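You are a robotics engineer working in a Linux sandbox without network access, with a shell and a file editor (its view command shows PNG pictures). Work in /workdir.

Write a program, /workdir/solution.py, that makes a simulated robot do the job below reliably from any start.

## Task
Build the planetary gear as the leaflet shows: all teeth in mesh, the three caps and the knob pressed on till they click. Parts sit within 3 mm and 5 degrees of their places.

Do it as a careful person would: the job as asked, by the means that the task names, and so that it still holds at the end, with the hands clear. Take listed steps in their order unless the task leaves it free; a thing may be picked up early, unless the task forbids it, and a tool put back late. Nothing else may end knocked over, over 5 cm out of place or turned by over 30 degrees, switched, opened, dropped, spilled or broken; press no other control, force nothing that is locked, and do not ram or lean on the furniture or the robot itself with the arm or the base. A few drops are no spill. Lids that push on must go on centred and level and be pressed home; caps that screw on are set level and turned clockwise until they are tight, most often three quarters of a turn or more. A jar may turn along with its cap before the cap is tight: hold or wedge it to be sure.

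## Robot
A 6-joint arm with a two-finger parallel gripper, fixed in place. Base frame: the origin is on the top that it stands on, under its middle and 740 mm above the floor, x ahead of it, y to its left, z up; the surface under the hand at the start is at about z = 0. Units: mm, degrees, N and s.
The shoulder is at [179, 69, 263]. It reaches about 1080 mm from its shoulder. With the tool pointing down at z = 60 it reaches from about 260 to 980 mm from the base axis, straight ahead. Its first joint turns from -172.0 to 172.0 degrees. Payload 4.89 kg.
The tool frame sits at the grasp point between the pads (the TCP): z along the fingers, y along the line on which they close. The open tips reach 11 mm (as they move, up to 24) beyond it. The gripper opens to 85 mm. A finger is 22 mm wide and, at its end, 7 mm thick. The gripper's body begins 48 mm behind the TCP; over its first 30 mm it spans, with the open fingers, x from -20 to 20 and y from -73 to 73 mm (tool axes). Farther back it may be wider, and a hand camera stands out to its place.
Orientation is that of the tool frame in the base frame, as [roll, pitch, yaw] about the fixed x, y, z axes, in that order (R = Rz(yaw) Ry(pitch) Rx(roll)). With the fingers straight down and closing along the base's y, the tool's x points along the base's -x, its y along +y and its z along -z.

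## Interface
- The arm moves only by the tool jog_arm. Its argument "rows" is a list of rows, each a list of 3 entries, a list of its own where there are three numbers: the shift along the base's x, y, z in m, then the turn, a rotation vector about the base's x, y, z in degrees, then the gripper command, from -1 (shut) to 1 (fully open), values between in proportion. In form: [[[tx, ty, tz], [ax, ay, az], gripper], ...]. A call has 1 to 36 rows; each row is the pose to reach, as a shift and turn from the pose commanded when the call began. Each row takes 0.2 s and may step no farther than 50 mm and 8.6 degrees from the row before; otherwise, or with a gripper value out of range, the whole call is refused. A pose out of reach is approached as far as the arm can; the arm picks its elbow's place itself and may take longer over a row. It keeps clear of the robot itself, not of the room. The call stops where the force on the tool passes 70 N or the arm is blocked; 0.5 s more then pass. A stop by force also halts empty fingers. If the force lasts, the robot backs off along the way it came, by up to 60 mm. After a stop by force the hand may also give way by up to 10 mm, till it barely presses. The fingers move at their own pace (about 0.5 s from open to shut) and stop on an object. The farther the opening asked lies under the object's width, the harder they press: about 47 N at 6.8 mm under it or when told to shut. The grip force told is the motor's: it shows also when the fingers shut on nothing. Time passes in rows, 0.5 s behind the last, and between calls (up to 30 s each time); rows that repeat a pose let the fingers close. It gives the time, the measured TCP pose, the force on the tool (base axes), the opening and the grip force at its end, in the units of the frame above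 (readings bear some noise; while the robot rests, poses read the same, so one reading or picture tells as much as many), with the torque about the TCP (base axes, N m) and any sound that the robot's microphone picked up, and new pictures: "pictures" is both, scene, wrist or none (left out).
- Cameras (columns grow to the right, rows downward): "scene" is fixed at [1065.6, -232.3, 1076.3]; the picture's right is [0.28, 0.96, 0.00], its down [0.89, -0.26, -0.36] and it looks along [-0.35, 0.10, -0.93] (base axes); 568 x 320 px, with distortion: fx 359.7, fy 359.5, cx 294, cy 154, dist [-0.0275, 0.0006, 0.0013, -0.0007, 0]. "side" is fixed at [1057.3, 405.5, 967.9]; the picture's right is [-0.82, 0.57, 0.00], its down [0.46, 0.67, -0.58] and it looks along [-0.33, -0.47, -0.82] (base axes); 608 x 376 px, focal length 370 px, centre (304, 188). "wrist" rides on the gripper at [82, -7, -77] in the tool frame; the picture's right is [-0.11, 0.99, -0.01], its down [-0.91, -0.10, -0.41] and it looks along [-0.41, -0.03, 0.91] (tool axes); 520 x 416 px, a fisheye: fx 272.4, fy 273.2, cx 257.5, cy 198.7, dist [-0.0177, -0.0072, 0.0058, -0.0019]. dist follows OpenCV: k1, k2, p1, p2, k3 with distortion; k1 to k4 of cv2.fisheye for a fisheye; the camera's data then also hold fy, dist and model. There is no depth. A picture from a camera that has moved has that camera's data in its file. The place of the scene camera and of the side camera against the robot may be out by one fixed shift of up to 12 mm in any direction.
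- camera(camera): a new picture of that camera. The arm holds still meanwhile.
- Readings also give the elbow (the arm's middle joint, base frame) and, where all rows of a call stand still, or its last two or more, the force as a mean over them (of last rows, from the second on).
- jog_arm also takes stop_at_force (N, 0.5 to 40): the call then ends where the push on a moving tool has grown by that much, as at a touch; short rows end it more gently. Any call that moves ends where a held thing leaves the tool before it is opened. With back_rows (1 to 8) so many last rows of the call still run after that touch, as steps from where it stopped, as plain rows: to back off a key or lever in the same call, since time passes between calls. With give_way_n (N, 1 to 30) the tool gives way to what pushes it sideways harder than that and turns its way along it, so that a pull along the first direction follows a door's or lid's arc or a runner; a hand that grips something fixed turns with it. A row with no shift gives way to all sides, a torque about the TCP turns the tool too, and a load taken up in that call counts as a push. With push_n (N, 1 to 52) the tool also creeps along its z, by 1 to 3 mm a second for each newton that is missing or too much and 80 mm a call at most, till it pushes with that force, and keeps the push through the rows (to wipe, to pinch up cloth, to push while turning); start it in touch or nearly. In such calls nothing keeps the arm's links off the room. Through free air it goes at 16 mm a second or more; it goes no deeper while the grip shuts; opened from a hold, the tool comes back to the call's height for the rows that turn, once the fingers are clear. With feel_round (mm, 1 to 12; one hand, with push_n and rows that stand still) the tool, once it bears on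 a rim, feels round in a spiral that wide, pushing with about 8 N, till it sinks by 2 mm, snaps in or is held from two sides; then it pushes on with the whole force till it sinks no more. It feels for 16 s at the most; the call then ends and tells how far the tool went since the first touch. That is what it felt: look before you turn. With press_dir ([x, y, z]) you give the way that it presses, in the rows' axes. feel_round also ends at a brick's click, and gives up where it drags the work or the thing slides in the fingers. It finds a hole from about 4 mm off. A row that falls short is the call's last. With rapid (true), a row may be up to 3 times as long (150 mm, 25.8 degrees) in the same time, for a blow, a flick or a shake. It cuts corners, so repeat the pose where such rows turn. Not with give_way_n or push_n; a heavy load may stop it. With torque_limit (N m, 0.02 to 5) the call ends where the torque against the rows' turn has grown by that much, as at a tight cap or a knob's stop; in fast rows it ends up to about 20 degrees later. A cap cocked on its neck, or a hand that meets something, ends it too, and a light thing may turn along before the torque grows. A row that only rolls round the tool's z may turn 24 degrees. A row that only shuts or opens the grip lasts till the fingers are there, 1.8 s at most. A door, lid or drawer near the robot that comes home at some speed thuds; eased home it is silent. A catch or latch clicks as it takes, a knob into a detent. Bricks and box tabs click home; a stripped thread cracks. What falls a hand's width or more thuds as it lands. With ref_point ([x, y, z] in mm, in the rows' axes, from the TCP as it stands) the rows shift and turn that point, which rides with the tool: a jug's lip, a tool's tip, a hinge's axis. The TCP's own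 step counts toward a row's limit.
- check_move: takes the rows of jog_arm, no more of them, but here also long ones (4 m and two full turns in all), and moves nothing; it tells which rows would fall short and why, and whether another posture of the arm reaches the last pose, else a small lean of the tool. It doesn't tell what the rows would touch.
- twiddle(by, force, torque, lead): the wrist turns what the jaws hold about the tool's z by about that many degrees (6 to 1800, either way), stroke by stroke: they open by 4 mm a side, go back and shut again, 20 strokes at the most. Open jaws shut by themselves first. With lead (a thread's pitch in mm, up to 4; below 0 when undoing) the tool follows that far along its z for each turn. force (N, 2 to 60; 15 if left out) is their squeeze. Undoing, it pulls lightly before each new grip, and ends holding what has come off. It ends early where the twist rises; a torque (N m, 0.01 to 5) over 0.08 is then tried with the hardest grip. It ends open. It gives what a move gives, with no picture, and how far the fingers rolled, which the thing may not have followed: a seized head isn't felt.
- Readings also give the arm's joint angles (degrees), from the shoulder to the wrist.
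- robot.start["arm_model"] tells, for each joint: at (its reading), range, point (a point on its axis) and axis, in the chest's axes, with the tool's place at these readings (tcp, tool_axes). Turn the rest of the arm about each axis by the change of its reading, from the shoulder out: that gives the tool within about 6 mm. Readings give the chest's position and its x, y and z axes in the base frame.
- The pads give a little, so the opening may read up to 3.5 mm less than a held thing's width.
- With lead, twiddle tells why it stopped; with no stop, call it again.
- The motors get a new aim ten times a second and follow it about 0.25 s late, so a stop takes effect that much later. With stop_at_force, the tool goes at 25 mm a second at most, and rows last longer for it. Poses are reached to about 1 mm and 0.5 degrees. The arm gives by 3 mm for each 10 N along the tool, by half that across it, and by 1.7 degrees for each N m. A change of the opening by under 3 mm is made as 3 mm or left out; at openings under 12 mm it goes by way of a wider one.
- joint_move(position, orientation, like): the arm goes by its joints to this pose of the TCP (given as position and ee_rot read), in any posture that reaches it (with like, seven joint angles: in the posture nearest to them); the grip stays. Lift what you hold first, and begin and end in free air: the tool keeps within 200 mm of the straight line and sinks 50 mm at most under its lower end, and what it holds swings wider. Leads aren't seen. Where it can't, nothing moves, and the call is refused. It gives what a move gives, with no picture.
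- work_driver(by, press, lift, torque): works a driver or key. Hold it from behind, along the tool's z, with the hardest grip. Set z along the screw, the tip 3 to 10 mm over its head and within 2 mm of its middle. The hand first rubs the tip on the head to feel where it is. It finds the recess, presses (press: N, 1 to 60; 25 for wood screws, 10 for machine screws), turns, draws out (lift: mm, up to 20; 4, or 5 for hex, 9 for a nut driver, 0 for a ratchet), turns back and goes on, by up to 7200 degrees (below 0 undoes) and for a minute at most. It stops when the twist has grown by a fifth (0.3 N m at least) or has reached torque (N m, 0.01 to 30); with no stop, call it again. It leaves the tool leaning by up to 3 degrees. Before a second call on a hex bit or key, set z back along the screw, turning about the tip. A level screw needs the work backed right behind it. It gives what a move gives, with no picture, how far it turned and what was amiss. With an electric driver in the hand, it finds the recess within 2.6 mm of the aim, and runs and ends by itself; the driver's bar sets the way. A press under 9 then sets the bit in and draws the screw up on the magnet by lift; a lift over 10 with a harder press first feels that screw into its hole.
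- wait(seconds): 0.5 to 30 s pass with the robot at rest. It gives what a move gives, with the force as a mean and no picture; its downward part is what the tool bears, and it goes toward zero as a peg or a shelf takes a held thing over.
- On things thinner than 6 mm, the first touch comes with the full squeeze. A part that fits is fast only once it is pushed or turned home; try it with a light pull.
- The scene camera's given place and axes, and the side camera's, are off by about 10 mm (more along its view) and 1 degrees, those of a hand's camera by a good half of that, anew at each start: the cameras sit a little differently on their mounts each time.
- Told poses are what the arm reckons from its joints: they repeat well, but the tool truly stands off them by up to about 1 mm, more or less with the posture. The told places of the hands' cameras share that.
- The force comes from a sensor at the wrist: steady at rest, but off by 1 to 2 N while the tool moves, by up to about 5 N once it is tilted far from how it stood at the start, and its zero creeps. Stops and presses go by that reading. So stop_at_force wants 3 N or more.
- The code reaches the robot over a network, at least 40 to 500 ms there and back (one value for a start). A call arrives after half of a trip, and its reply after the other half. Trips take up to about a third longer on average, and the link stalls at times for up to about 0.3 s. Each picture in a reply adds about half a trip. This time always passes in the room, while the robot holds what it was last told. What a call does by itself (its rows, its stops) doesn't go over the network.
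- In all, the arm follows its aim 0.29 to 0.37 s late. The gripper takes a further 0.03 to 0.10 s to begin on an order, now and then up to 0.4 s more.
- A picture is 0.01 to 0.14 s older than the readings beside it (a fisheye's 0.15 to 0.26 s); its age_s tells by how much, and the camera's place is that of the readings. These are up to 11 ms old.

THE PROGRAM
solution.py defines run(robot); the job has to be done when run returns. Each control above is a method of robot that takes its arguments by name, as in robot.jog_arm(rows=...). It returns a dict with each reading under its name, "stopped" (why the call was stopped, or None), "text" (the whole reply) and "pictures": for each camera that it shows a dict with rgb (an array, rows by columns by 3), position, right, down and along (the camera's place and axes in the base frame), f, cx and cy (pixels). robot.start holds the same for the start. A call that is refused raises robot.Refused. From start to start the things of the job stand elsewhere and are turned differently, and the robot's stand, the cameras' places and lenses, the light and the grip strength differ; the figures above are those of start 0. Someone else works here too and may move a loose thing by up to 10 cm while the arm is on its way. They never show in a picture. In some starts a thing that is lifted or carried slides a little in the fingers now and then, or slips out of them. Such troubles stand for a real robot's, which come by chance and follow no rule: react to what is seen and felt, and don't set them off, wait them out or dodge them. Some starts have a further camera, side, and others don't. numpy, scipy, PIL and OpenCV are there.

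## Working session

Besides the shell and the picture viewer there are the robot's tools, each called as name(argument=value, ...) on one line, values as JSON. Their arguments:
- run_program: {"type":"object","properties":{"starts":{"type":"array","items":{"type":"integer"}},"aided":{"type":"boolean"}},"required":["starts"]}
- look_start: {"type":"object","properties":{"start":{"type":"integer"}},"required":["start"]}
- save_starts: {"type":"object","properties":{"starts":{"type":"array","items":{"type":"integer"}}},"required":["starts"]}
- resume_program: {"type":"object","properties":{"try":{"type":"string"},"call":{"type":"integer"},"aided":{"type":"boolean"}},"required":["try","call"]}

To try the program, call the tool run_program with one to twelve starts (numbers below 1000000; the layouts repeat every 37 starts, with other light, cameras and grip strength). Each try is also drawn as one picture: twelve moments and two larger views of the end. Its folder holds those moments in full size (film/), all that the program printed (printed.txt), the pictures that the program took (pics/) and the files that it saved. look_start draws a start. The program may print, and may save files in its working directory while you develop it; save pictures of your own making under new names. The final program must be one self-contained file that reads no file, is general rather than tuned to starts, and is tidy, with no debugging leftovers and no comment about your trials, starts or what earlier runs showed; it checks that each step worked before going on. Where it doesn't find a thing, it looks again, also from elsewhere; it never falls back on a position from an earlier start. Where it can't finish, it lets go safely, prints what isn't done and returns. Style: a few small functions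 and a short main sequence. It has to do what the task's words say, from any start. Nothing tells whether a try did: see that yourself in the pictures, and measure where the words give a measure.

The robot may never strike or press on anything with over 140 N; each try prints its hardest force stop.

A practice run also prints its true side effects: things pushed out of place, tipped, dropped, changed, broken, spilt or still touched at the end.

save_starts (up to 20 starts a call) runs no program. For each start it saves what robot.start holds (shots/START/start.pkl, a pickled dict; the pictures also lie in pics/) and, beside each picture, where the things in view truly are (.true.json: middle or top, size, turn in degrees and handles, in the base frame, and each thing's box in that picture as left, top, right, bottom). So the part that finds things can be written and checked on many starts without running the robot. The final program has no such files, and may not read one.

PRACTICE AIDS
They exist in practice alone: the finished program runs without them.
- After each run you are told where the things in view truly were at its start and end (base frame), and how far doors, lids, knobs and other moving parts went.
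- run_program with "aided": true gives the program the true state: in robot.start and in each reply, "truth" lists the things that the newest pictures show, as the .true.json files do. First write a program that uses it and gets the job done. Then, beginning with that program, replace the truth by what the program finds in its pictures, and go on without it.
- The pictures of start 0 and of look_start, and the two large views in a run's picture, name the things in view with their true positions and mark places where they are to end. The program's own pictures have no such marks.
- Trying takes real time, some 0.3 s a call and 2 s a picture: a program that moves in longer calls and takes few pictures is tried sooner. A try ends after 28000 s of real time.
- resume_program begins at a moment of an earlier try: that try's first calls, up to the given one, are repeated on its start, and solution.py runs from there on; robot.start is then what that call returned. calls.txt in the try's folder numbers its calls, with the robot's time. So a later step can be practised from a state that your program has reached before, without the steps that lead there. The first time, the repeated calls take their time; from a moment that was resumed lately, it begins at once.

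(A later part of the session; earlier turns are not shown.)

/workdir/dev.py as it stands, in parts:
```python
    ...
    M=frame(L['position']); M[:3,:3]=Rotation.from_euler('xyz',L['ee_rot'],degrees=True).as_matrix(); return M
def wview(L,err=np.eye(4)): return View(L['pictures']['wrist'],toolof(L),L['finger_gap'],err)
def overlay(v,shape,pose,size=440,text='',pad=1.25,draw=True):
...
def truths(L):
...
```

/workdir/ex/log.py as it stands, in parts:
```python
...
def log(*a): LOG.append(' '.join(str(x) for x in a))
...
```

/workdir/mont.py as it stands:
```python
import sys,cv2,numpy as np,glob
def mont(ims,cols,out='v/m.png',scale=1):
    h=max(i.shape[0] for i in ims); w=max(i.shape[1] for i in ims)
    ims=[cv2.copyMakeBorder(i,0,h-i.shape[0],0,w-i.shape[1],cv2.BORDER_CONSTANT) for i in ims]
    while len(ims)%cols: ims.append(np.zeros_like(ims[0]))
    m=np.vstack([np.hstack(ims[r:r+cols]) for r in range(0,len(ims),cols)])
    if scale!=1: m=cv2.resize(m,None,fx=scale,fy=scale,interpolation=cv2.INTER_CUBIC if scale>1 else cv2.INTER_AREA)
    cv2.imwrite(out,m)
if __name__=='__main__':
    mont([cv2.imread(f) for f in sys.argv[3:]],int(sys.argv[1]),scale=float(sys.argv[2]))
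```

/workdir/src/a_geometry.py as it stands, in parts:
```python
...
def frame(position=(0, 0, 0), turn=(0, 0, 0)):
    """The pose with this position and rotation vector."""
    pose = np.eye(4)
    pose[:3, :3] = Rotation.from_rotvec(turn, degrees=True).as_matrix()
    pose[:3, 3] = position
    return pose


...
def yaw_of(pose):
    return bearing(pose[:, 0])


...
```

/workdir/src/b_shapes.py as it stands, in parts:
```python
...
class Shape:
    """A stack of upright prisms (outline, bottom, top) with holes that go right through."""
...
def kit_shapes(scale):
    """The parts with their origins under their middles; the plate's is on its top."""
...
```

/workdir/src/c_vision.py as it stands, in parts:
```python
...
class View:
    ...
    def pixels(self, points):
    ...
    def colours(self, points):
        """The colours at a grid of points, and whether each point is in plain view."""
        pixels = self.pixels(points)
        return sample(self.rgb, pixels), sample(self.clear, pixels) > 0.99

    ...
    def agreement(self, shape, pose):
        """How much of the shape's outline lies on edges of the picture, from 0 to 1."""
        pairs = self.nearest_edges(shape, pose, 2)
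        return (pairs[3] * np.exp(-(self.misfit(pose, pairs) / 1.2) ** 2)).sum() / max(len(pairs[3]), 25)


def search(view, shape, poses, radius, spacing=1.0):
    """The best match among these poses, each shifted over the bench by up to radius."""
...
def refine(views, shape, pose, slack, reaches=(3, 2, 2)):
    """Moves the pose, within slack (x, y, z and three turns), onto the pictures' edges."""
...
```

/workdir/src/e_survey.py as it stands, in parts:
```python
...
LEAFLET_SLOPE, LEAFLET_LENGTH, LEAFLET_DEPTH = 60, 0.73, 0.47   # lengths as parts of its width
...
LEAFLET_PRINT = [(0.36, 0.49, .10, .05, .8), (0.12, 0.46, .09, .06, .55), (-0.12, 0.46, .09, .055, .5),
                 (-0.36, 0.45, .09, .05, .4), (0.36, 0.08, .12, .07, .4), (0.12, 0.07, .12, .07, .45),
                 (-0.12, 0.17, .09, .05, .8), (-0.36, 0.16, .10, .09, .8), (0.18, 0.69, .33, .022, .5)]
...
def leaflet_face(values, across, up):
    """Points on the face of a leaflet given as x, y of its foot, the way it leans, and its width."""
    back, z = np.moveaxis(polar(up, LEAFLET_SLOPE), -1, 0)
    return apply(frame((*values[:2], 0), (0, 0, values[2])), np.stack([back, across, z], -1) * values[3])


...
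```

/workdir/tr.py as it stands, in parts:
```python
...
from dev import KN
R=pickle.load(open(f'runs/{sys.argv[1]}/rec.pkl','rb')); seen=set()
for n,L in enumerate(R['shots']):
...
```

```bash
cd /workdir && for d in runs/01[2345]_*; do grep -h -B3 "left the tool" $d/moves.txt | cut -c1-150 | sed "s|^|${d:5:12} |" ; done | grep -v -- "--$" | head -70
```

```text
012_start0 60 t 131.7 [749.1, 91.9, 38.7] [179.8, -0.2, 142.7] F [-0.1, -0.4, 0.6] gap 18.8 35.2   
012_start0 61 t 133.2 [749.1, 91.8, 63.3] [179.7, -0.2, 142.7] F [0.1, 0.5, -0.9] gap 18.8 35.1   
012_start0 62 t 134.8 [749.0, 91.8, 63.2] [179.7, -0.2, 142.7] F [0.1, 1.0, -0.9] gap 18.8 35.0   PIC16
012_start0 64 t 137.4 [673.6, -6.1, 113.5] [179.7, 0.2, 140.7] F [0.0, -0.3, 0.3] gap 10.4 0.0  stopped in row 6: the held thing left the tool; the commanded pos
013_start10 151 t 249.3 [597.2, 258.9, 20.3] [-179.9, 8.0, 129.5] F [0.7, -0.3, 0.4] gap 18.7 29.1   
013_start10 152 t 250.5 [597.7, 259.4, 45.2] [-179.9, 8.0, 129.5] F [0.6, 0.6, -0.7] gap 18.7 29.3   
013_start10 153 t 251.8 [597.6, 259.5, 45.0] [-179.9, 8.0, 129.5] F [0.4, 0.4, -0.7] gap 18.7 29.2   PIC36
013_start10 155 t 253.5 [628.5, 202.2, 125.5] [179.8, 8.0, 126.8] F [0.1, 0.0, -0.7] gap 9.9 0.0  stopped in row 4: the held thing left the tool; the commanded po
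013_start2 206 t 312.7 [234.2, -230.7, 22.9] [-179.9, -16.2, 105.7] F [0.1, 0.0, 1.0] gap 14.8 36.3   
013_start2 207 t 313.8 [234.9, -230.6, 47.9] [-179.9, -16.2, 105.7] F [0.0, 0.1, 0.5] gap 14.8 36.3   
013_start2 208 t 315.1 [235.0, -230.7, 47.8] [-179.9, -16.2, 105.7] F [-0.2, 0.1, 0.5] gap 14.8 37.0   PIC46
013_start2 210 t 317.9 [398.2, -263.1, 126.1] [-179.8, -14.8, 162.8] F [-0.4, 0.3, 0.6] gap 5.9 0.0 thud stopped in row 11: the held thing left the tool; the com
014_start15 36 t 70.1 [711.7, -117.5, 26.2] [-179.9, 0.1, -168.4] F [0.1, -0.2, 1.1] gap 18.5 33.5   
014_start15 37 t 71.3 [712.1, -118.2, 50.6] [179.8, -0.1, -168.4] F [0.2, 0.2, -2.1] gap 18.5 33.4   
014_start15 38 t 72.7 [711.9, -118.1, 50.9] [179.9, -0.1, -168.4] F [0.0, 0.5, -2.0] gap 18.5 34.1   PIC11
014_start15 40 t 75.6 [715.5, 168.0, 131.3] [-179.7, -0.1, 159.7] F [-0.4, -0.4, 0.3] gap 10.0 0.1  stopped in row 10: the held thing left the tool; the commanded
014_start15 103 t 173.6 [780.3, 565.7, 38.5] [-179.9, -16.1, 88.8] F [0.1, 0.0, 1.5] gap 20.4 42.4   
014_start15 104 t 174.7 [780.4, 565.7, 63.9] [-179.9, -16.1, 88.8] F [0.4, 0.8, -0.3] gap 20.4 42.4   
014_start15 105 t 176.1 [780.4, 565.8, 63.9] [-179.9, -16.1, 88.8] F [0.5, 0.9, -0.2] gap 20.4 43.0   PIC26
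014_start15 107 t 178.3 [787.2, 448.1, 140.1] [179.7, -12.8, 109.8] F [-0.2, 0.8, 0.4] gap 11.2 0.1 thud stopped in row 6: the held thing left the tool; the comma
014_start22 225 t 468.8 [277.9, -853.3, 26.0] [179.9, -8.2, -138.6] F [-0.1, 0.8, 1.1] gap 15.5 31.3   
014_start22 226 t 470.3 [277.9, -853.3, 51.1] [179.9, -8.1, -138.6] F [0.0, 0.4, 0.3] gap 15.5 32.2   
014_start22 227 t 472.1 [277.8, -853.3, 51.0] [179.9, -8.2, -138.6] F [-0.1, 0.1, 0.2] gap 15.5 31.8   PIC51
014_start22 229 t 475.7 [395.5, -723.1, 130.4] [-179.9, -7.5, -153.8] F [-0.1, 0.3, 0.0] gap 6.8 0.1  stopped in row 7: the held thing left the tool; the commande
014_start23 169 t 287.8 [92.9, -421.1, 22.5] [-180.0, 8.1, 56.9] F [-0.7, 0.1, 2.0] gap 17.1 34.9   
014_start23 170 t 288.9 [92.9, -421.2, 48.0] [-180.0, 8.1, 56.9] F [-0.3, 0.6, -0.2] gap 17.1 35.3   
014_start23 171 t 290.2 [92.9, -421.2, 47.8] [-180.0, 8.1, 56.9] F [-0.3, 0.7, -0.3] gap 17.1 34.8   PIC37
014_start23 173 t 293.5 [417.1, -390.2, 103.7] [-179.8, 7.8, 81.7] F [-0.1, 0.2, 0.7] gap 8.4 0.1  stopped in row 13: the held thing left the tool; the commanded 
014_start23 258 t 414.1 [237.6, -146.0, 25.7] [-179.8, -23.9, 120.2] F [1.9, 1.5, 0.8] gap 15.0 33.2   
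014_start23 259 t 415.3 [237.6, -145.7, 51.0] [180.0, -24.2, 120.3] F [1.4, 1.9, -0.4] gap 15.0 33.3   
014_start23 260 t 416.6 [237.6, -145.9, 50.8] [180.0, -24.1, 120.3] F [1.9, 1.5, -0.4] gap 15.0 33.3   PIC55
014_start23 262 t 419.4 [401.5, -255.3, 126.7] [-180.0, -21.9, 174.5] F [0.1, 0.6, 0.4] gap 6.6 0.0 thud stopped in row 10: the held thing left the tool; the comm
015_start28 173 t 294.3 [940.9, 137.7, 21.0] [-179.9, -7.9, 76.0] F [-0.3, -0.4, 0.3] gap 14.8 31.6   
015_start28 174 t 295.5 [941.0, 137.6, 46.1] [-179.9, -7.9, 76.0] F [-0.2, 0.1, -0.1] gap 14.8 28.9   
015_start28 175 t 296.8 [941.0, 137.6, 45.9] [-179.9, -7.9, 76.0] F [-0.3, -0.2, -0.1] gap 14.8 31.8   PIC41
015_start28 177 t 298.8 [883.0, 178.2, 125.1] [179.7, -6.5, 100.3] F [-0.3, 0.1, 0.0] gap 7.2 0.1 thud stopped in row 6: the held thing left the tool; the command
015_start33 128 t 239.1 [119.2, -626.0, 49.8] [-179.6, 0.2, 15.9] F [-0.5, -0.3, 0.9] gap 14.7 25.8   
015_start33 129 t 240.4 [119.3, -625.6, 74.2] [-179.6, 0.1, 15.9] F [0.0, -0.6, -0.1] gap 14.7 25.6   
015_start33 130 t 241.8 [119.3, -625.6, 74.3] [-179.6, 0.1, 15.9] F [0.0, -0.5, -0.2] gap 14.7 26.1   PIC31
015_start33 132 t 243.8 [167.5, -605.8, 154.3] [-179.7, 0.5, 19.5] F [-0.4, -0.4, 0.1] gap 6.7 0.1  stopped in row 4: the held thing left the tool; the commanded 
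```

```bash
cd /workdir && for d in runs/01[2345]_*; do grep -h "  hold" $d/log.txt | sed "s|^|${d:5:12} |" ; done | python3 -c "
import sys,re,numpy as np
n=0
for l in sys.stdin:
    m=re.search(r'TRUE-EST \[(.*?)\] yaw (\S+) tilt (\S+)',l); n+=1
    if not m: print('NOTRUTH',l.strip()[:150]); continue
    e=np.array(m.group(1).split(),float)
    if np.abs(e).max()>2.2 or float(m.group(3))>2: print(l.strip()[:170])
print(n)"
```

```text
013_start1   hold 12 [-0.05 -0.15 -0.   -0.01 -0.    0.2 ] 0.21 17.6 29.7 TRUE-EST [ 0.13 -0.88 -4.19] yaw 29.0 tilt 3
013_start10   hold 43 [ 0.96  0.35 -0.13  0.07 -0.03  0.52] 0.18 18.7 28.9 TRUE-EST [ 0.11 -1.2  -1.35] yaw -155.0 tilt 3
013_start11   hold 35 [-1.41 -0.6  -0.01 -0.   -0.    0.39] 0.35 13.9 37.7 TRUE-EST [-2.33  0.5  -0.14] yaw -110.0 tilt 0
013_start3   hold 16 [ 3.22  0.37  0.02 -0.   -0.01 -1.39] 0.18 21.3 39.7 TRUE-EST [-3.72 -0.04 -5.72] yaw 37.0 tilt 0
013_start3   hold 17 [ 0.1   0.62  0.02 -0.   -0.01 -0.55] 0.18 21.3 39.5 TRUE-EST [-1.51 -3.99 -5.51] yaw 123.0 tilt 0
014_start13   hold 27 [-0.51 -0.39  0.43  0.55  0.01  0.65] 0.29 18.4 33.4 TRUE-EST [0.14 2.72 1.17] yaw -139.0 tilt 0
014_start14   hold 16 [ 3.29 -1.1   0.48  0.32 -0.   -2.2 ] 0.19 20.0 42.9 TRUE-EST [ 0.99  2.24 -5.84] yaw 1.0 tilt 0
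014_start14   hold 17 [ 0.03  0.36  0.02 -0.03 -0.    0.24] 0.24 20.0 43.2 TRUE-EST [ 1.88  1.85 -5.71] yaw -8.0 tilt 0
014_start15   hold 16 [-0.24  0.44 -0.02 -0.01  0.   -0.37] 0.2 19.2 38.6 TRUE-EST [-2.17  0.22  4.17] yaw -171.0 tilt 4
014_start15   hold 17 [ 0.12 -0.31 -0.02 -0.01  0.   -0.04] 0.19 19.2 38.7 TRUE-EST [-1.38  0.06  3.9 ] yaw -161.0 tilt 4
014_start18   hold 33 [-1.65  0.03  1.37  0.74  0.    0.87] 0.29 19.0 34.5 TRUE-EST [-2.28 -1.72  0.89] yaw 67.0 tilt 0
014_start23   hold 12 [ 0.24 -0.35  0.01 -0.01 -0.   -0.05] 0.16 16.4 33.5 TRUE-EST [ 0.33 -0.79 -5.67] yaw 178.0 tilt 3
014_start23   hold 22 [ 1.25  0.46  0.    0.   -0.01 -0.18] 0.27 18.9 36.0 TRUE-EST [-0.94 -0.02 -2.96] yaw 151.0 tilt 1
015_start29   hold 47 [-0.95  0.83 -0.    0.01  0.   -5.58] 0.53 14.9 30.0 TRUE-EST [-0.82 -0.59 -0.36] yaw 52.0 tilt 3
692
```

```bash
cd /workdir && ls runs/014_start22/pics | head -8; cat >> dev.py <<'E'
class Run:
    def __init__(s,name):
        s.d=glob.glob(f'/workdir/runs/{name}')[0]; s.R=pickle.load(open(s.d+'/rec.pkl','rb')); s.__dict__.update(s.R)
        s.files=sorted(glob.glob(s.d+'/pics/*wrist.png'))
        if len(s.files)==len(s.shots)+1: s.files=s.files[1:]
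        assert len(s.files)==len(s.shots),(len(s.files),len(s.shots))
        s.shapes=kit_shapes(s.scale)
    def view(s,n):
        L=s.shots[n]; L['pictures']['wrist']['rgb']=cv2.imread(s.files[n])[...,::-1].copy(); v=wview(L,s.err); v.n=n; return v
    def true(s,n,kind): return [(c,t) for k,c,t in truths(s.shots[n]) if k==kind]
ALL=['012_start0']+[f'013_start{i}' for i in range(1,13)]+[f'014_start{i}' for i in range(13,25)]+[f'015_start{i}' for i in range(25,37)]
def crop(v,c,r,size=220,text=''):
    p=v.pixels(np.array(c,float)); k=2*r*v.lens['f']/norm(v.pose[:3,3]-c)/size
    im=cv2.warpAffine(np.asarray(v.lens['rgb'])[...,::-1].copy(),np.array([[k,0,p[0]-k*size/2],[0,k,p[1]-k*size/2]]),(size,size),flags=cv2.INTER_CUBIC|cv2.WARP_INVERSE_MAP)
    cv2.putText(im,text,(3,14),0,.45,(0,0,255),1); return im
E
cat > t11.py <<'E'
from dev import *
ims=[]
for name in ('014_start22','014_start23','015_start28'):
    R=Run(name); L=[]
    for n in range(len(R.shots)):
        for c,t in R.true(n,'cap'):
            if t['tilt']>45: L.append((norm(np.array(R.shots[n]['pictures']['wrist']['position'])-c),n,c))
    L.sort(key=lambda e:e[0]); out=[]; last=-9
    for d,n,c in L:
        if d>last+8: out.append(crop(R.view(n),c,22,180,f'{n} d{d:.0f}')); last=d
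    ims+=out[:7]
mont(ims,7)
E
python3 t11.py
```

```text
000_scene.json
000_scene.png
000_side.json
000_side.png
000_wrist.json
000_wrist.png
002_scene.json
002_scene.png
```

View /workdir/v/m.png

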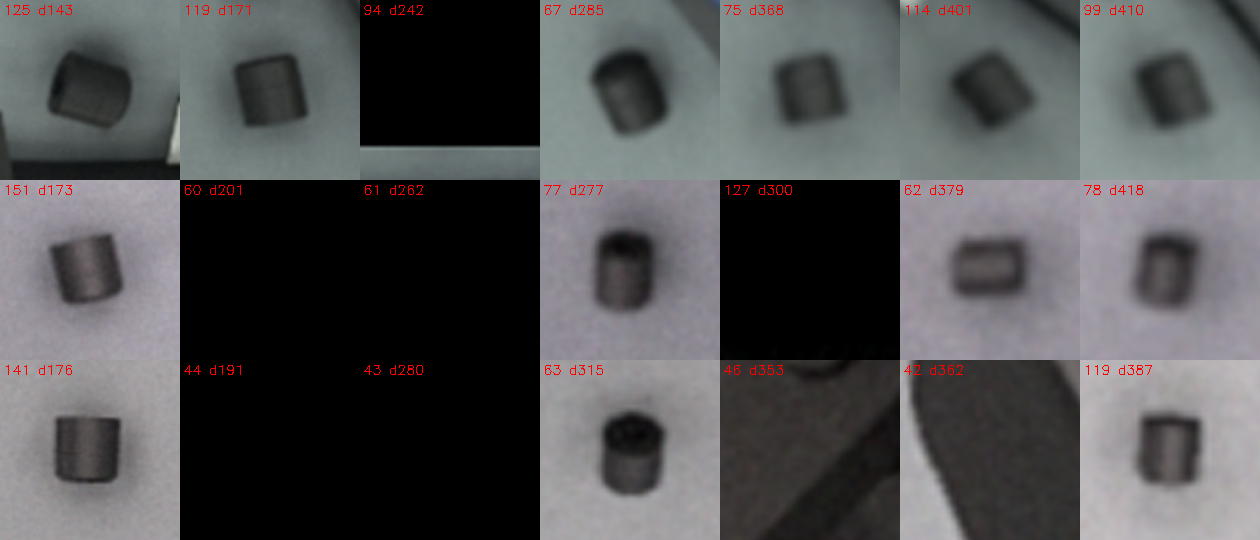

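```bash
cd /workdir && cat > t12.py <<'E'
from dev import *
R=Run(sys.argv[1])
mont([np.asarray(R.view(n).lens['rgb'])[...,::-1] for n in map(int,sys.argv[2:])],3,scale=0.8)
E
python3 t12.py 013_start11 1 2 3 4 5 6; grep -m1 -A2 leaflet runs/013_start11/log.txt
```

```text
leaflet (562.53,-372.38,-5.00) yaw -85.9 tilt 0.0 402.82155320263905 1.5125514447054158
plate (555.93,-208.68,3.93) yaw -84.7 tilt 0.0 1.022931263198873 [ 5.24  4.83  1.61 -0.51 -0.58  0.28] [0.01 0.   0.01 0.39] [0.55 0.64 0.62 0.54 0.64 0.65]
  loose 1 knob(476,-76)1.9 ring(878,-189)1.6 carrier(257,-373)1.5 planet(474,51)1.1 sun(731,-182)1.0 planet(484,-351)1.0 cap(717,-252)1.4 cap(748,-344)1.3
```

View /workdir/v/m.png

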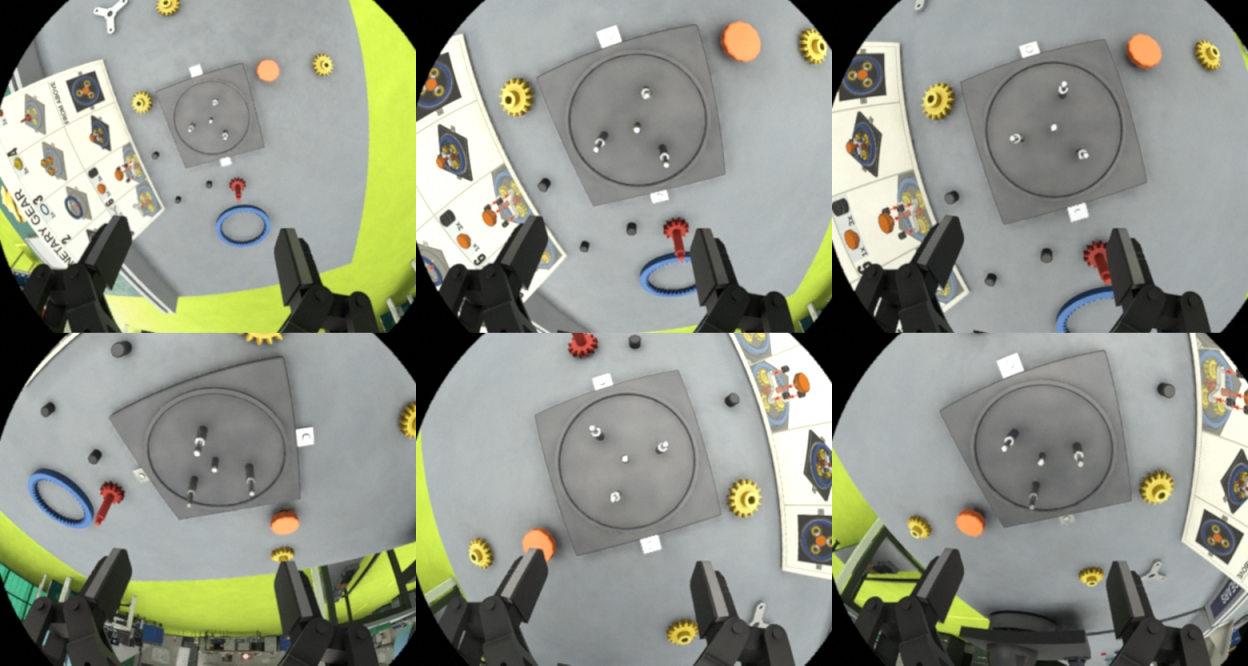

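```bash
cd /workdir && cat > t13.py <<'E'
from dev import *
from multiprocessing import Pool
def sheet(width):
    return Shape(width/100,0,[(np.array([(0,-50),(72,-50),(72,50),(0,50)],float),-0.2,0)],spacing=6)
def one(name):
    R=Run(name); T=[t for n in range(len(R.shots)) for c,t in R.true(n,'leaflet')]
    l=[x for x in open(R.d+'/log.txt') if x.startswith('leaflet')][0].split(); w=float(l[-2])
    if not T: return name+' no truth'
    t=T[0]; true=frame(t['centre'],(0,0,t['yaw']+90))@frame((-t['size'][1]/2,0,-t['size'][2]/2))
    d=inv(true)@R.leaflet; p=inv(true)@R.plate
    return f"{name} size {t['size']} {np.array(t['size'])/t['size'][0]*100} foot z-level {true[2,3]-R.level:.1f} est {d[:2,3]} {yaw_of(d):.1f} w {w-t['size'][0]:.0f} plate {p[:2,3].round()} {yaw_of(p):.0f}"
if __name__=='__main__':
    for s in Pool(4).map(one,ALL): print(s)
E
nproc; python3 t13.py
```

```text
2
012_start0 size [452.0, 207.0, 285.0] [100.    45.8   63.05] foot z-level 0.9 est [ 7.31 -1.96] 0.6 w 1 plate [-188.   55.] 1
013_start1 size [414.0, 190.0, 262.0] [100.    45.89  63.29] foot z-level 0.1 est [10.44  9.95] 0.0 w -9 plate [-199.   50.] 2
013_start2 size [419.0, 192.0, 264.0] [100.    45.82  63.01] foot z-level 0.1 est [-7.26 -1.49] 1.0 w -10 plate [-181.  -80.] 0
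013_start3 size [442.0, 203.0, 279.0] [100.    45.93  63.12] foot z-level 0.3 est [7.19 7.43] -0.2 w 2 plate [-178.    1.] -0
013_start4 size [388.0, 178.0, 245.0] [100.    45.88  63.14] foot z-level -0.2 est [ -9.3  -12.58] 0.8 w 2 plate [-197.   19.] 2
013_start5 size [427.0, 196.0, 270.0] [100.    45.9   63.23] foot z-level 0.2 est [-11.44  -7.13] 1.6 w -11 plate [-181.   -1.] 0
013_start6 size [417.0, 191.0, 264.0] [100.    45.8   63.31] foot z-level -0.1 est [ 6.24 -2.24] -0.2 w -4 plate [-183.   17.] -2
013_start7 size [415.0, 190.0, 262.0] [100.    45.78  63.13] foot z-level 0.5 est [ 1.98 -5.65] 0.6 w -6 plate [-186.  -31.] 3
013_start8 size [394.0, 181.0, 249.0] [100.    45.94  63.2 ] foot z-level 1.0 est [  8.18 -10.17] 0.8 w -15 plate [-186.   -4.] 1
013_start9 size [450.0, 206.0, 284.0] [100.    45.78  63.11] foot z-level 0.7 est [-0.57 -4.4 ] 0.4 w 4 plate [-176.   -3.] -0
013_start10 size [422.0, 194.0, 267.0] [100.    45.97  63.27] foot z-level -0.9 est [3.8  1.93] 0.9 w -1 plate [-181.   -2.] 0
013_start11 size [420.0, 192.0, 265.0] [100.    45.71  63.1 ] foot z-level 0.3 est [-32.76   2.52] 0.1 w -17 plate [-197.    7.] 1
013_start12 size [428.0, 196.0, 271.0] [100.    45.79  63.32] foot z-level 0.2 est [ -5.27 -13.52] 0.4 w -7 plate [-179.   94.] 2
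014_start13 size [391.0, 179.0, 247.0] [100.    45.78  63.17] foot z-level 0.5 est [  3.06 -11.72] 1.5 w 2 plate [-178.   -2.] 4
014_start14 size [411.0, 189.0, 260.0] [100.    45.99  63.26] foot z-level 0.3 est [-1.65 -1.2 ] -0.3 w -7 plate [-193.   -1.] -0
014_start15 size [401.0, 184.0, 254.0] [100.    45.89  63.34] foot z-level -0.8 est [17.48  9.81] -0.3 w 2 plate [-190. -139.] 4
014_start16 size [389.0, 178.0, 245.0] [100.    45.76  62.98] foot z-level -0.3 est [-2.07  3.9 ] -0.3 w 5 plate [-206.    5.] 4
014_start17 size [393.0, 180.0, 248.0] [100.   45.8  63.1] foot z-level 1.3 est [ 6.63 -2.56] -0.3 w -9 plate [-188.   62.] -6
014_start18 size [431.0, 198.0, 272.0] [100.    45.94  63.11] foot z-level 0.1 est [ 2.14 -4.36] -0.8 w -7 plate [-195.  -79.] -1
014_start19 size [400.0, 183.0, 253.0] [100.    45.75  63.25] foot z-level 0.2 est [-0.25 -2.16] -0.7 w 3 plate [-200.   19.] 3
014_start20 size [399.0, 183.0, 252.0] [100.    45.86  63.16] foot z-level 0.3 est [-3.84  4.31] 0.1 w -10 plate [-159.  -33.] 6
014_start21 size [391.0, 180.0, 247.0] [100.    46.04  63.17] foot z-level -0.0 est [5.03 4.4 ] -0.2 w -12 plate [-196.   25.] 5
014_start22 size [455.0, 208.0, 287.0] [100.    45.71  63.08] foot z-level 0.5 est [-0.55  5.54] -0.9 w -6 plate [-175.   24.] -2
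014_start23 size [435.0, 200.0, 275.0] [100.    45.98  63.22] foot z-level 0.4 est [8.66 3.45] -0.9 w -7 plate [-177.   32.] 0
014_start24 size [415.0, 190.0, 262.0] [100.    45.78  63.13] foot z-level -0.1 est [ 9.82 -3.47] -1.1 w -14 plate [-200.   -4.] -2
015_start25 size [392.0, 180.0, 247.0] [100.    45.92  63.01] foot z-level 0.5 est [-15.46  16.27] 1.2 w 4 plate [-206.  126.] -0
015_start26 size [403.0, 185.0, 255.0] [100.    45.91  63.28] foot z-level 0.2 est [-5.6   6.08] 0.4 w -15 plate [-189.  -12.] -3
015_start27 size [449.0, 206.0, 283.0] [100.    45.88  63.03] foot z-level -0.6 est [ 9.33 -5.51] 0.2 w -2 plate [-181.  -53.] 1
015_start28 size [426.0, 195.0, 269.0] [100.    45.77  63.15] foot z-level 0.1 est [-24.19   7.54] -1.5 w -17 plate [-191.    1.] -0
015_start29 size [397.0, 182.0, 251.0] [100.    45.84  63.22] foot z-level 0.1 est [-0.54  2.82] 0.9 w 2 plate [-187. -114.] 6
015_start30 size [420.0, 193.0, 266.0] [100.    45.95  63.33] foot z-level -0.3 est [ 2.86 -3.05] -0.1 w -5 plate [-176.   60.] -4
015_start31 size [423.0, 194.0, 268.0] [100.    45.86  63.36] foot z-level -0.1 est [-4.16 -2.12] 0.9 w -1 plate [-193.  -52.] 2
015_start32 size [439.0, 201.0, 277.0] [100.    45.79  63.1 ] foot z-level -0.1 est [ -1.89 -10.13] 0.3 w -19 plate [-181.   10.] -1
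015_start33 size [436.0, 200.0, 275.0] [100.    45.87  63.07] foot z-level 1.0 est [ 7.01 13.32] -1.6 w 7 plate [-193.   13.] -0
015_start34 size [435.0, 200.0, 275.0] [100.    45.98  63.22] foot z-level 0.5 est [ 7.82 -0.76] 0.3 w -10 plate [-190.    4.] 1
015_start35 size [409.0, 187.0, 258.0] [100.    45.72  63.08] foot z-level 1.1 est [-3.36  6.75] 0.3 w 15 plate [-186.  -92.] 1
015_start36 size [414.0, 190.0, 261.0] [100.    45.89  63.04] foot z-level 0.7 est [-10.5   -6.28] 0.7 w -14 plate [-190.  -85.] 1
```

```bash
cd /workdir && python3 mont.py 2 1.15 shots/1/pics/*side.png shots/1/pics/*scene.png shots/7/pics/*side.png shots/7/pics/*scene.png; ls shots/1/pics
```

```text
000_scene.json
000_scene.png
000_scene.true.json
000_side.json
000_side.png
000_side.true.json
000_wrist.json
000_wrist.png
000_wrist.true.json
```

View /workdir/v/m.png

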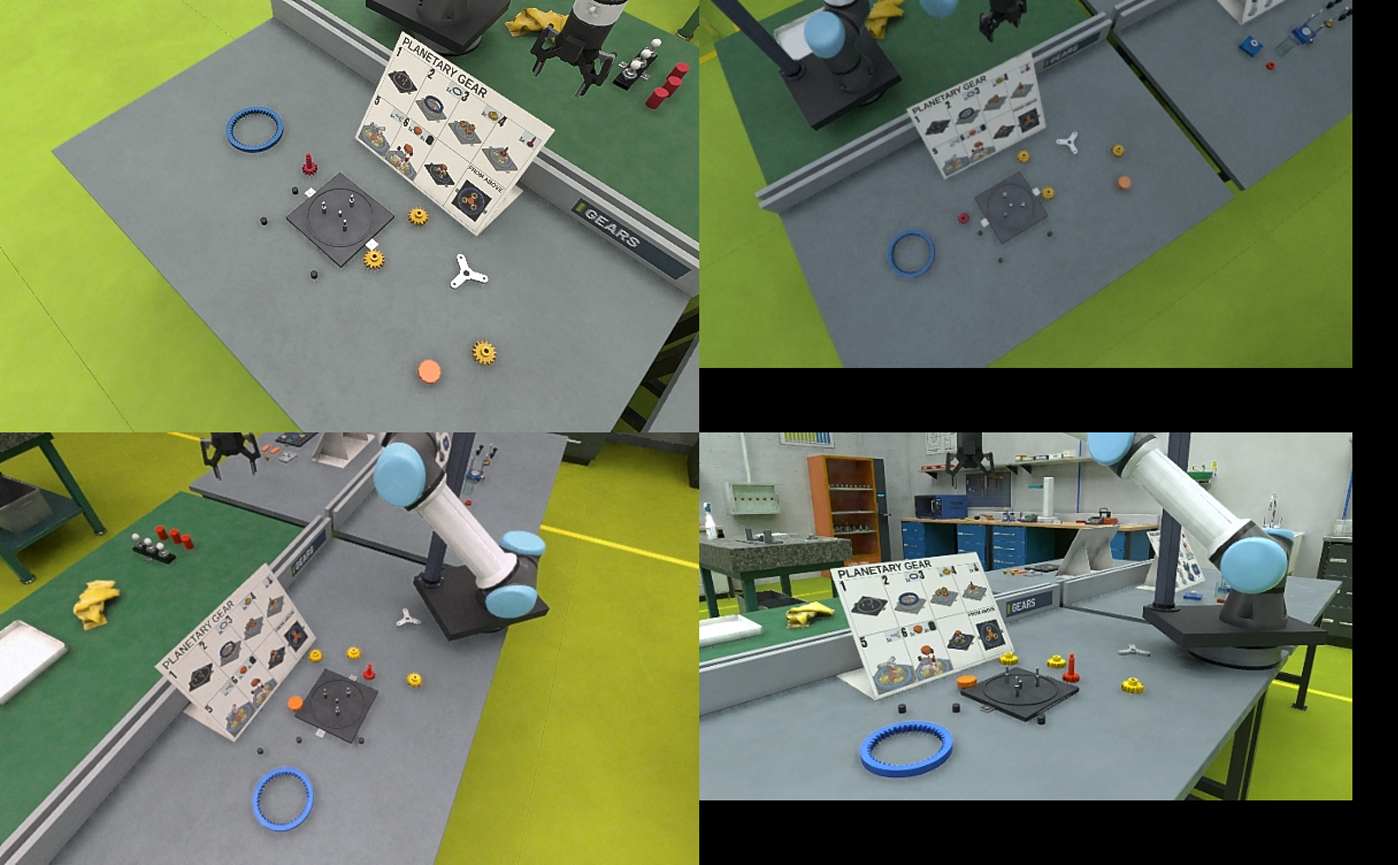

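```bash
cd /workdir && cat > t13.py <<'E'
from dev import *
from multiprocessing import Pool
across, up = np.meshgrid(np.linspace(-.49, .49, 40), np.linspace(.01, LEAFLET_LENGTH - .01, 30))
ink = sum(dark / (1 + (((across - a) / w) ** 2 + ((up - u) / h) ** 2) ** 3) for a, u, w, h, dark in LEAFLET_PRINT)
def sheet(width):
    return Shape(1,0,[(np.array([(0,-.5),(.729,-.5),(.729,.5),(0,.5)])*width,0,0)],spacing=6)
def one(name):
    R=Run(name); T=[t for n in range(len(R.shots)) for c,t in R.true(n,'leaflet')]
    l=[x for x in open(R.d+'/log.txt') if x.startswith('leaflet')][0].split(); w=float(l[-2])
    t=T[0]; true=frame(t['centre'],(0,0,t['yaw']+90))@frame((-t['size'][1]/2,0,-t['size'][2]/2))
    views=[R.view(n) for n in range(1,7)]
    def mismatch(values):
        total=0
        for view in views:
            rgb, shown = view.colours(leaflet_face(values, across, up) + (0, 0, R.level))
            if shown.mean() > 0.2:
                light = rgb.mean(2)[shown]
                total += np.cov(light, ink[shown])[0, 1] / (light.std() + 1) / ink[shown].std() * shown.mean()
        return total
    g=np.r_[R.leaflet[:2,3],yaw_of(R.leaflet),w]
    f=minimize(mismatch,g,method='Nelder-Mead',options=dict(initial_simplex=g + np.vstack([np.zeros(4), np.diag((12, 12, 4, 20))]), xatol=.5, fatol=0.002))
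    e=frame((*f.x[:2],R.level),(0,0,f.x[2])); d=inv(true)@e
    s=f"{name} print {d[:2,3].round(1)} {yaw_of(d):.1f} w {f.x[3]-t['size'][0]:.0f} {f.fun:.2f}"
    best=[]
    for dw in (-12,-8,-4,0,4,8,12,16,20):
        sh=sheet(f.x[3]+dw); p=refine(views,sh,e@frame(turn=(0,-60,0)),(9,9,0,0,0,2),(9,6,4,2))
        best.append((np.sum([v.agreement(sh,p) for v in views]),dw,p))
    a,dw,p=max(best,key=lambda b:b[0]); d=inv(true)@p
    return s+f" | edge {d[:2,3].round(1)} {yaw_of(d):.1f} w {f.x[3]+dw-t['size'][0]:.0f} {a:.2f}"
if __name__=='__main__':
    for s in Pool(2).map(one,ALL): print(s)
E
time python3 t13.py
```

```text
012_start0 print [  4.1 -12.4] 0.8 w -24 -0.82 | edge [ 4.7 -5.6] -0.1 w -4 2.95
013_start1 print [ 1.  -7.8] 0.8 w -2 -0.56 | edge [ 5.2 -6.1] -0.1 w 18 3.80
013_start2 print [-10.6  -9.4] 4.2 w -18 -0.43 | edge [ 2.7 -1.3] 0.6 w -2 3.32
013_start3 print [1.4 0.4] 0.4 w -4 -1.08 | edge [4.  2.9] -0.1 w 8 3.32
013_start4 print [-5.4 -9.9] 5.4 w -13 -1.27 | edge [ 4.8 -0.3] 0.4 w 3 3.35
013_start5 print [1.3 3.1] 0.6 w -5 -1.66 | edge [4.  3.1] 0.3 w 7 3.96
013_start6 print [3.6 1.1] -0.7 w -6 -1.00 | edge [3.8 2.7] -0.2 w 14 3.50
013_start7 print [ 2.1 -5.5] 0.6 w -0 -0.49 | edge [5.  0.2] -0.0 w 12 3.32
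013_start8 print [0.8 1. ] 0.5 w -3 -1.02 | edge [ 3.9 -1.9] 0.4 w 13 3.82
013_start9 print [  3.8 -13.6] 0.2 w -28 -0.88 | edge [  6.  -23.8] -0.4 w -28 2.90
013_start10 print [  0.8 -13.9] 1.4 w -13 -0.70 | edge [ 6.1 -5. ] -0.2 w 3 3.37
013_start11 print [ 3.7 -0.4] 0.7 w -1 -1.41 | edge [6.2 1.3] -0.3 w 15 3.47
013_start12 print [ 2.1 -5.6] 0.8 w -15 -1.91 | edge [ 2.5 -8.2] 0.3 w -3 3.74
014_start13 print [-1.5 -3. ] 1.2 w 5 -0.76 | edge [4.6 0.5] -0.3 w 9 3.20
014_start14 print [ 0.  -5.5] -0.1 w -9 -1.21 | edge [ 2.  -2.3] -0.7 w 7 3.40
014_start15 print [ 8.5 -0.2] 0.2 w -2 -0.40 | edge [7.3 1.5] 0.5 w 14 2.14
014_start16 print [ 1.7 -7.7] 1.1 w -31 -0.69 | edge [  6.6 -11. ] 0.4 w -11 2.78
014_start17 print [ 1.5 -1.8] 0.9 w -8 -1.09 | edge [ 2.4 -1. ] 0.2 w 4 3.65
014_start18 print [  3.2 -10.9] 0.6 w -16 -0.40 | edge [ 7.2 -3.2] -0.5 w 4 3.47
014_start19 print [ 3.2 -1.9] 0.2 w -0 -0.85 | edge [6.7 0.9] -0.3 w 12 3.07
014_start20 print [  1.1 -12.5] 0.7 w -24 -1.30 | edge [ 3.4 -6.8] -0.4 w -4 3.58
014_start21 print [ 3.1 -2.1] 0.5 w -10 -0.63 | edge [6.1 0.1] -0.1 w 10 3.16
014_start22 print [ 2.6 -4.1] 0.3 w -14 -1.11 | edge [ 6.3 -7.9] -0.4 w 2 3.13
014_start23 print [4.6 6. ] 0.3 w -6 -1.14 | edge [ 6.4 13.8] -0.4 w -14 3.14
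014_start24 print [ 2.2 -1.6] -0.4 w -13 -0.77 | edge [3.6 0.8] -0.5 w 7 2.76
015_start25 print [-9.1 -0. ] 3.2 w 0 -0.55 | edge [ 7.  -4.5] 0.8 w 12 3.09
015_start26 print [1.5 2.6] 1.3 w -3 -1.87 | edge [3.9 4.8] 0.7 w 9 3.51
015_start27 print [ 1.7 -1.5] 2.6 w -38 -1.12 | edge [ 5.7 -1.8] -0.2 w -18 3.55
015_start28 print [ 10.5 -12.8] 2.5 w -35 -0.44 | edge [  5.9 -21.9] -0.0 w -35 1.96
015_start29 print [ 0.2 -3.3] 1.1 w -2 -0.75 | edge [4.3 3. ] 0.5 w 10 3.85
015_start30 print [ 3.  -2.9] -0.1 w -4 -1.21 | edge [5.  1.1] -0.5 w 8 3.38
015_start31 print [5.1 3. ] 1.0 w -3 -0.61 | edge [ 7.7 -1.3] 0.9 w 5 2.92
015_start32 print [ 2.4 -7.6] 0.8 w -7 -0.81 | edge [ 6.  -2.2] -0.3 w 13 3.06
015_start33 print [ 2.7 -1.1] 0.6 w -8 -0.67 | edge [ 5.5 -2.1] 0.5 w 12 3.03
015_start34 print [  4.9 -15.3] 1.1 w -42 -0.73 | edge [  6.9 -16. ] -0.0 w -26 2.97
015_start35 print [-1.8 -7.7] 2.1 w -11 -0.69 | edge [3.7 4.5] 0.3 w 9 3.25
015_start36 print [ 2.8 -3.2] 0.9 w -13 -1.62 | edge [ 4.1 -3.4] 0.0 w -1 3.64
real	0m28.334s
user	0m43.291s
sys	0m7.881s
```

```bash
cd /workdir && cat > t14.py <<'E'
from dev import *
from t13 import sheet
ims=[]
for name,n in (('013_start5',1),('013_start1',1),('013_start9',1),('015_start28',1)):
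    R=Run(name); t=[t for n in range(len(R.shots)) for c,t in R.true(n,'leaflet')][0]
    true=frame(t['centre'],(0,0,t['yaw']+90))@frame((-t['size'][1]/2,0,-t['size'][2]/2))
    v=R.view(n); ims.append(overlay(v,sheet(t['size'][0]),true@frame(turn=(0,-60,0)),640,name,1.1))
mont(ims,2)
E
python3 t14.py
```

```text
(no output)
```

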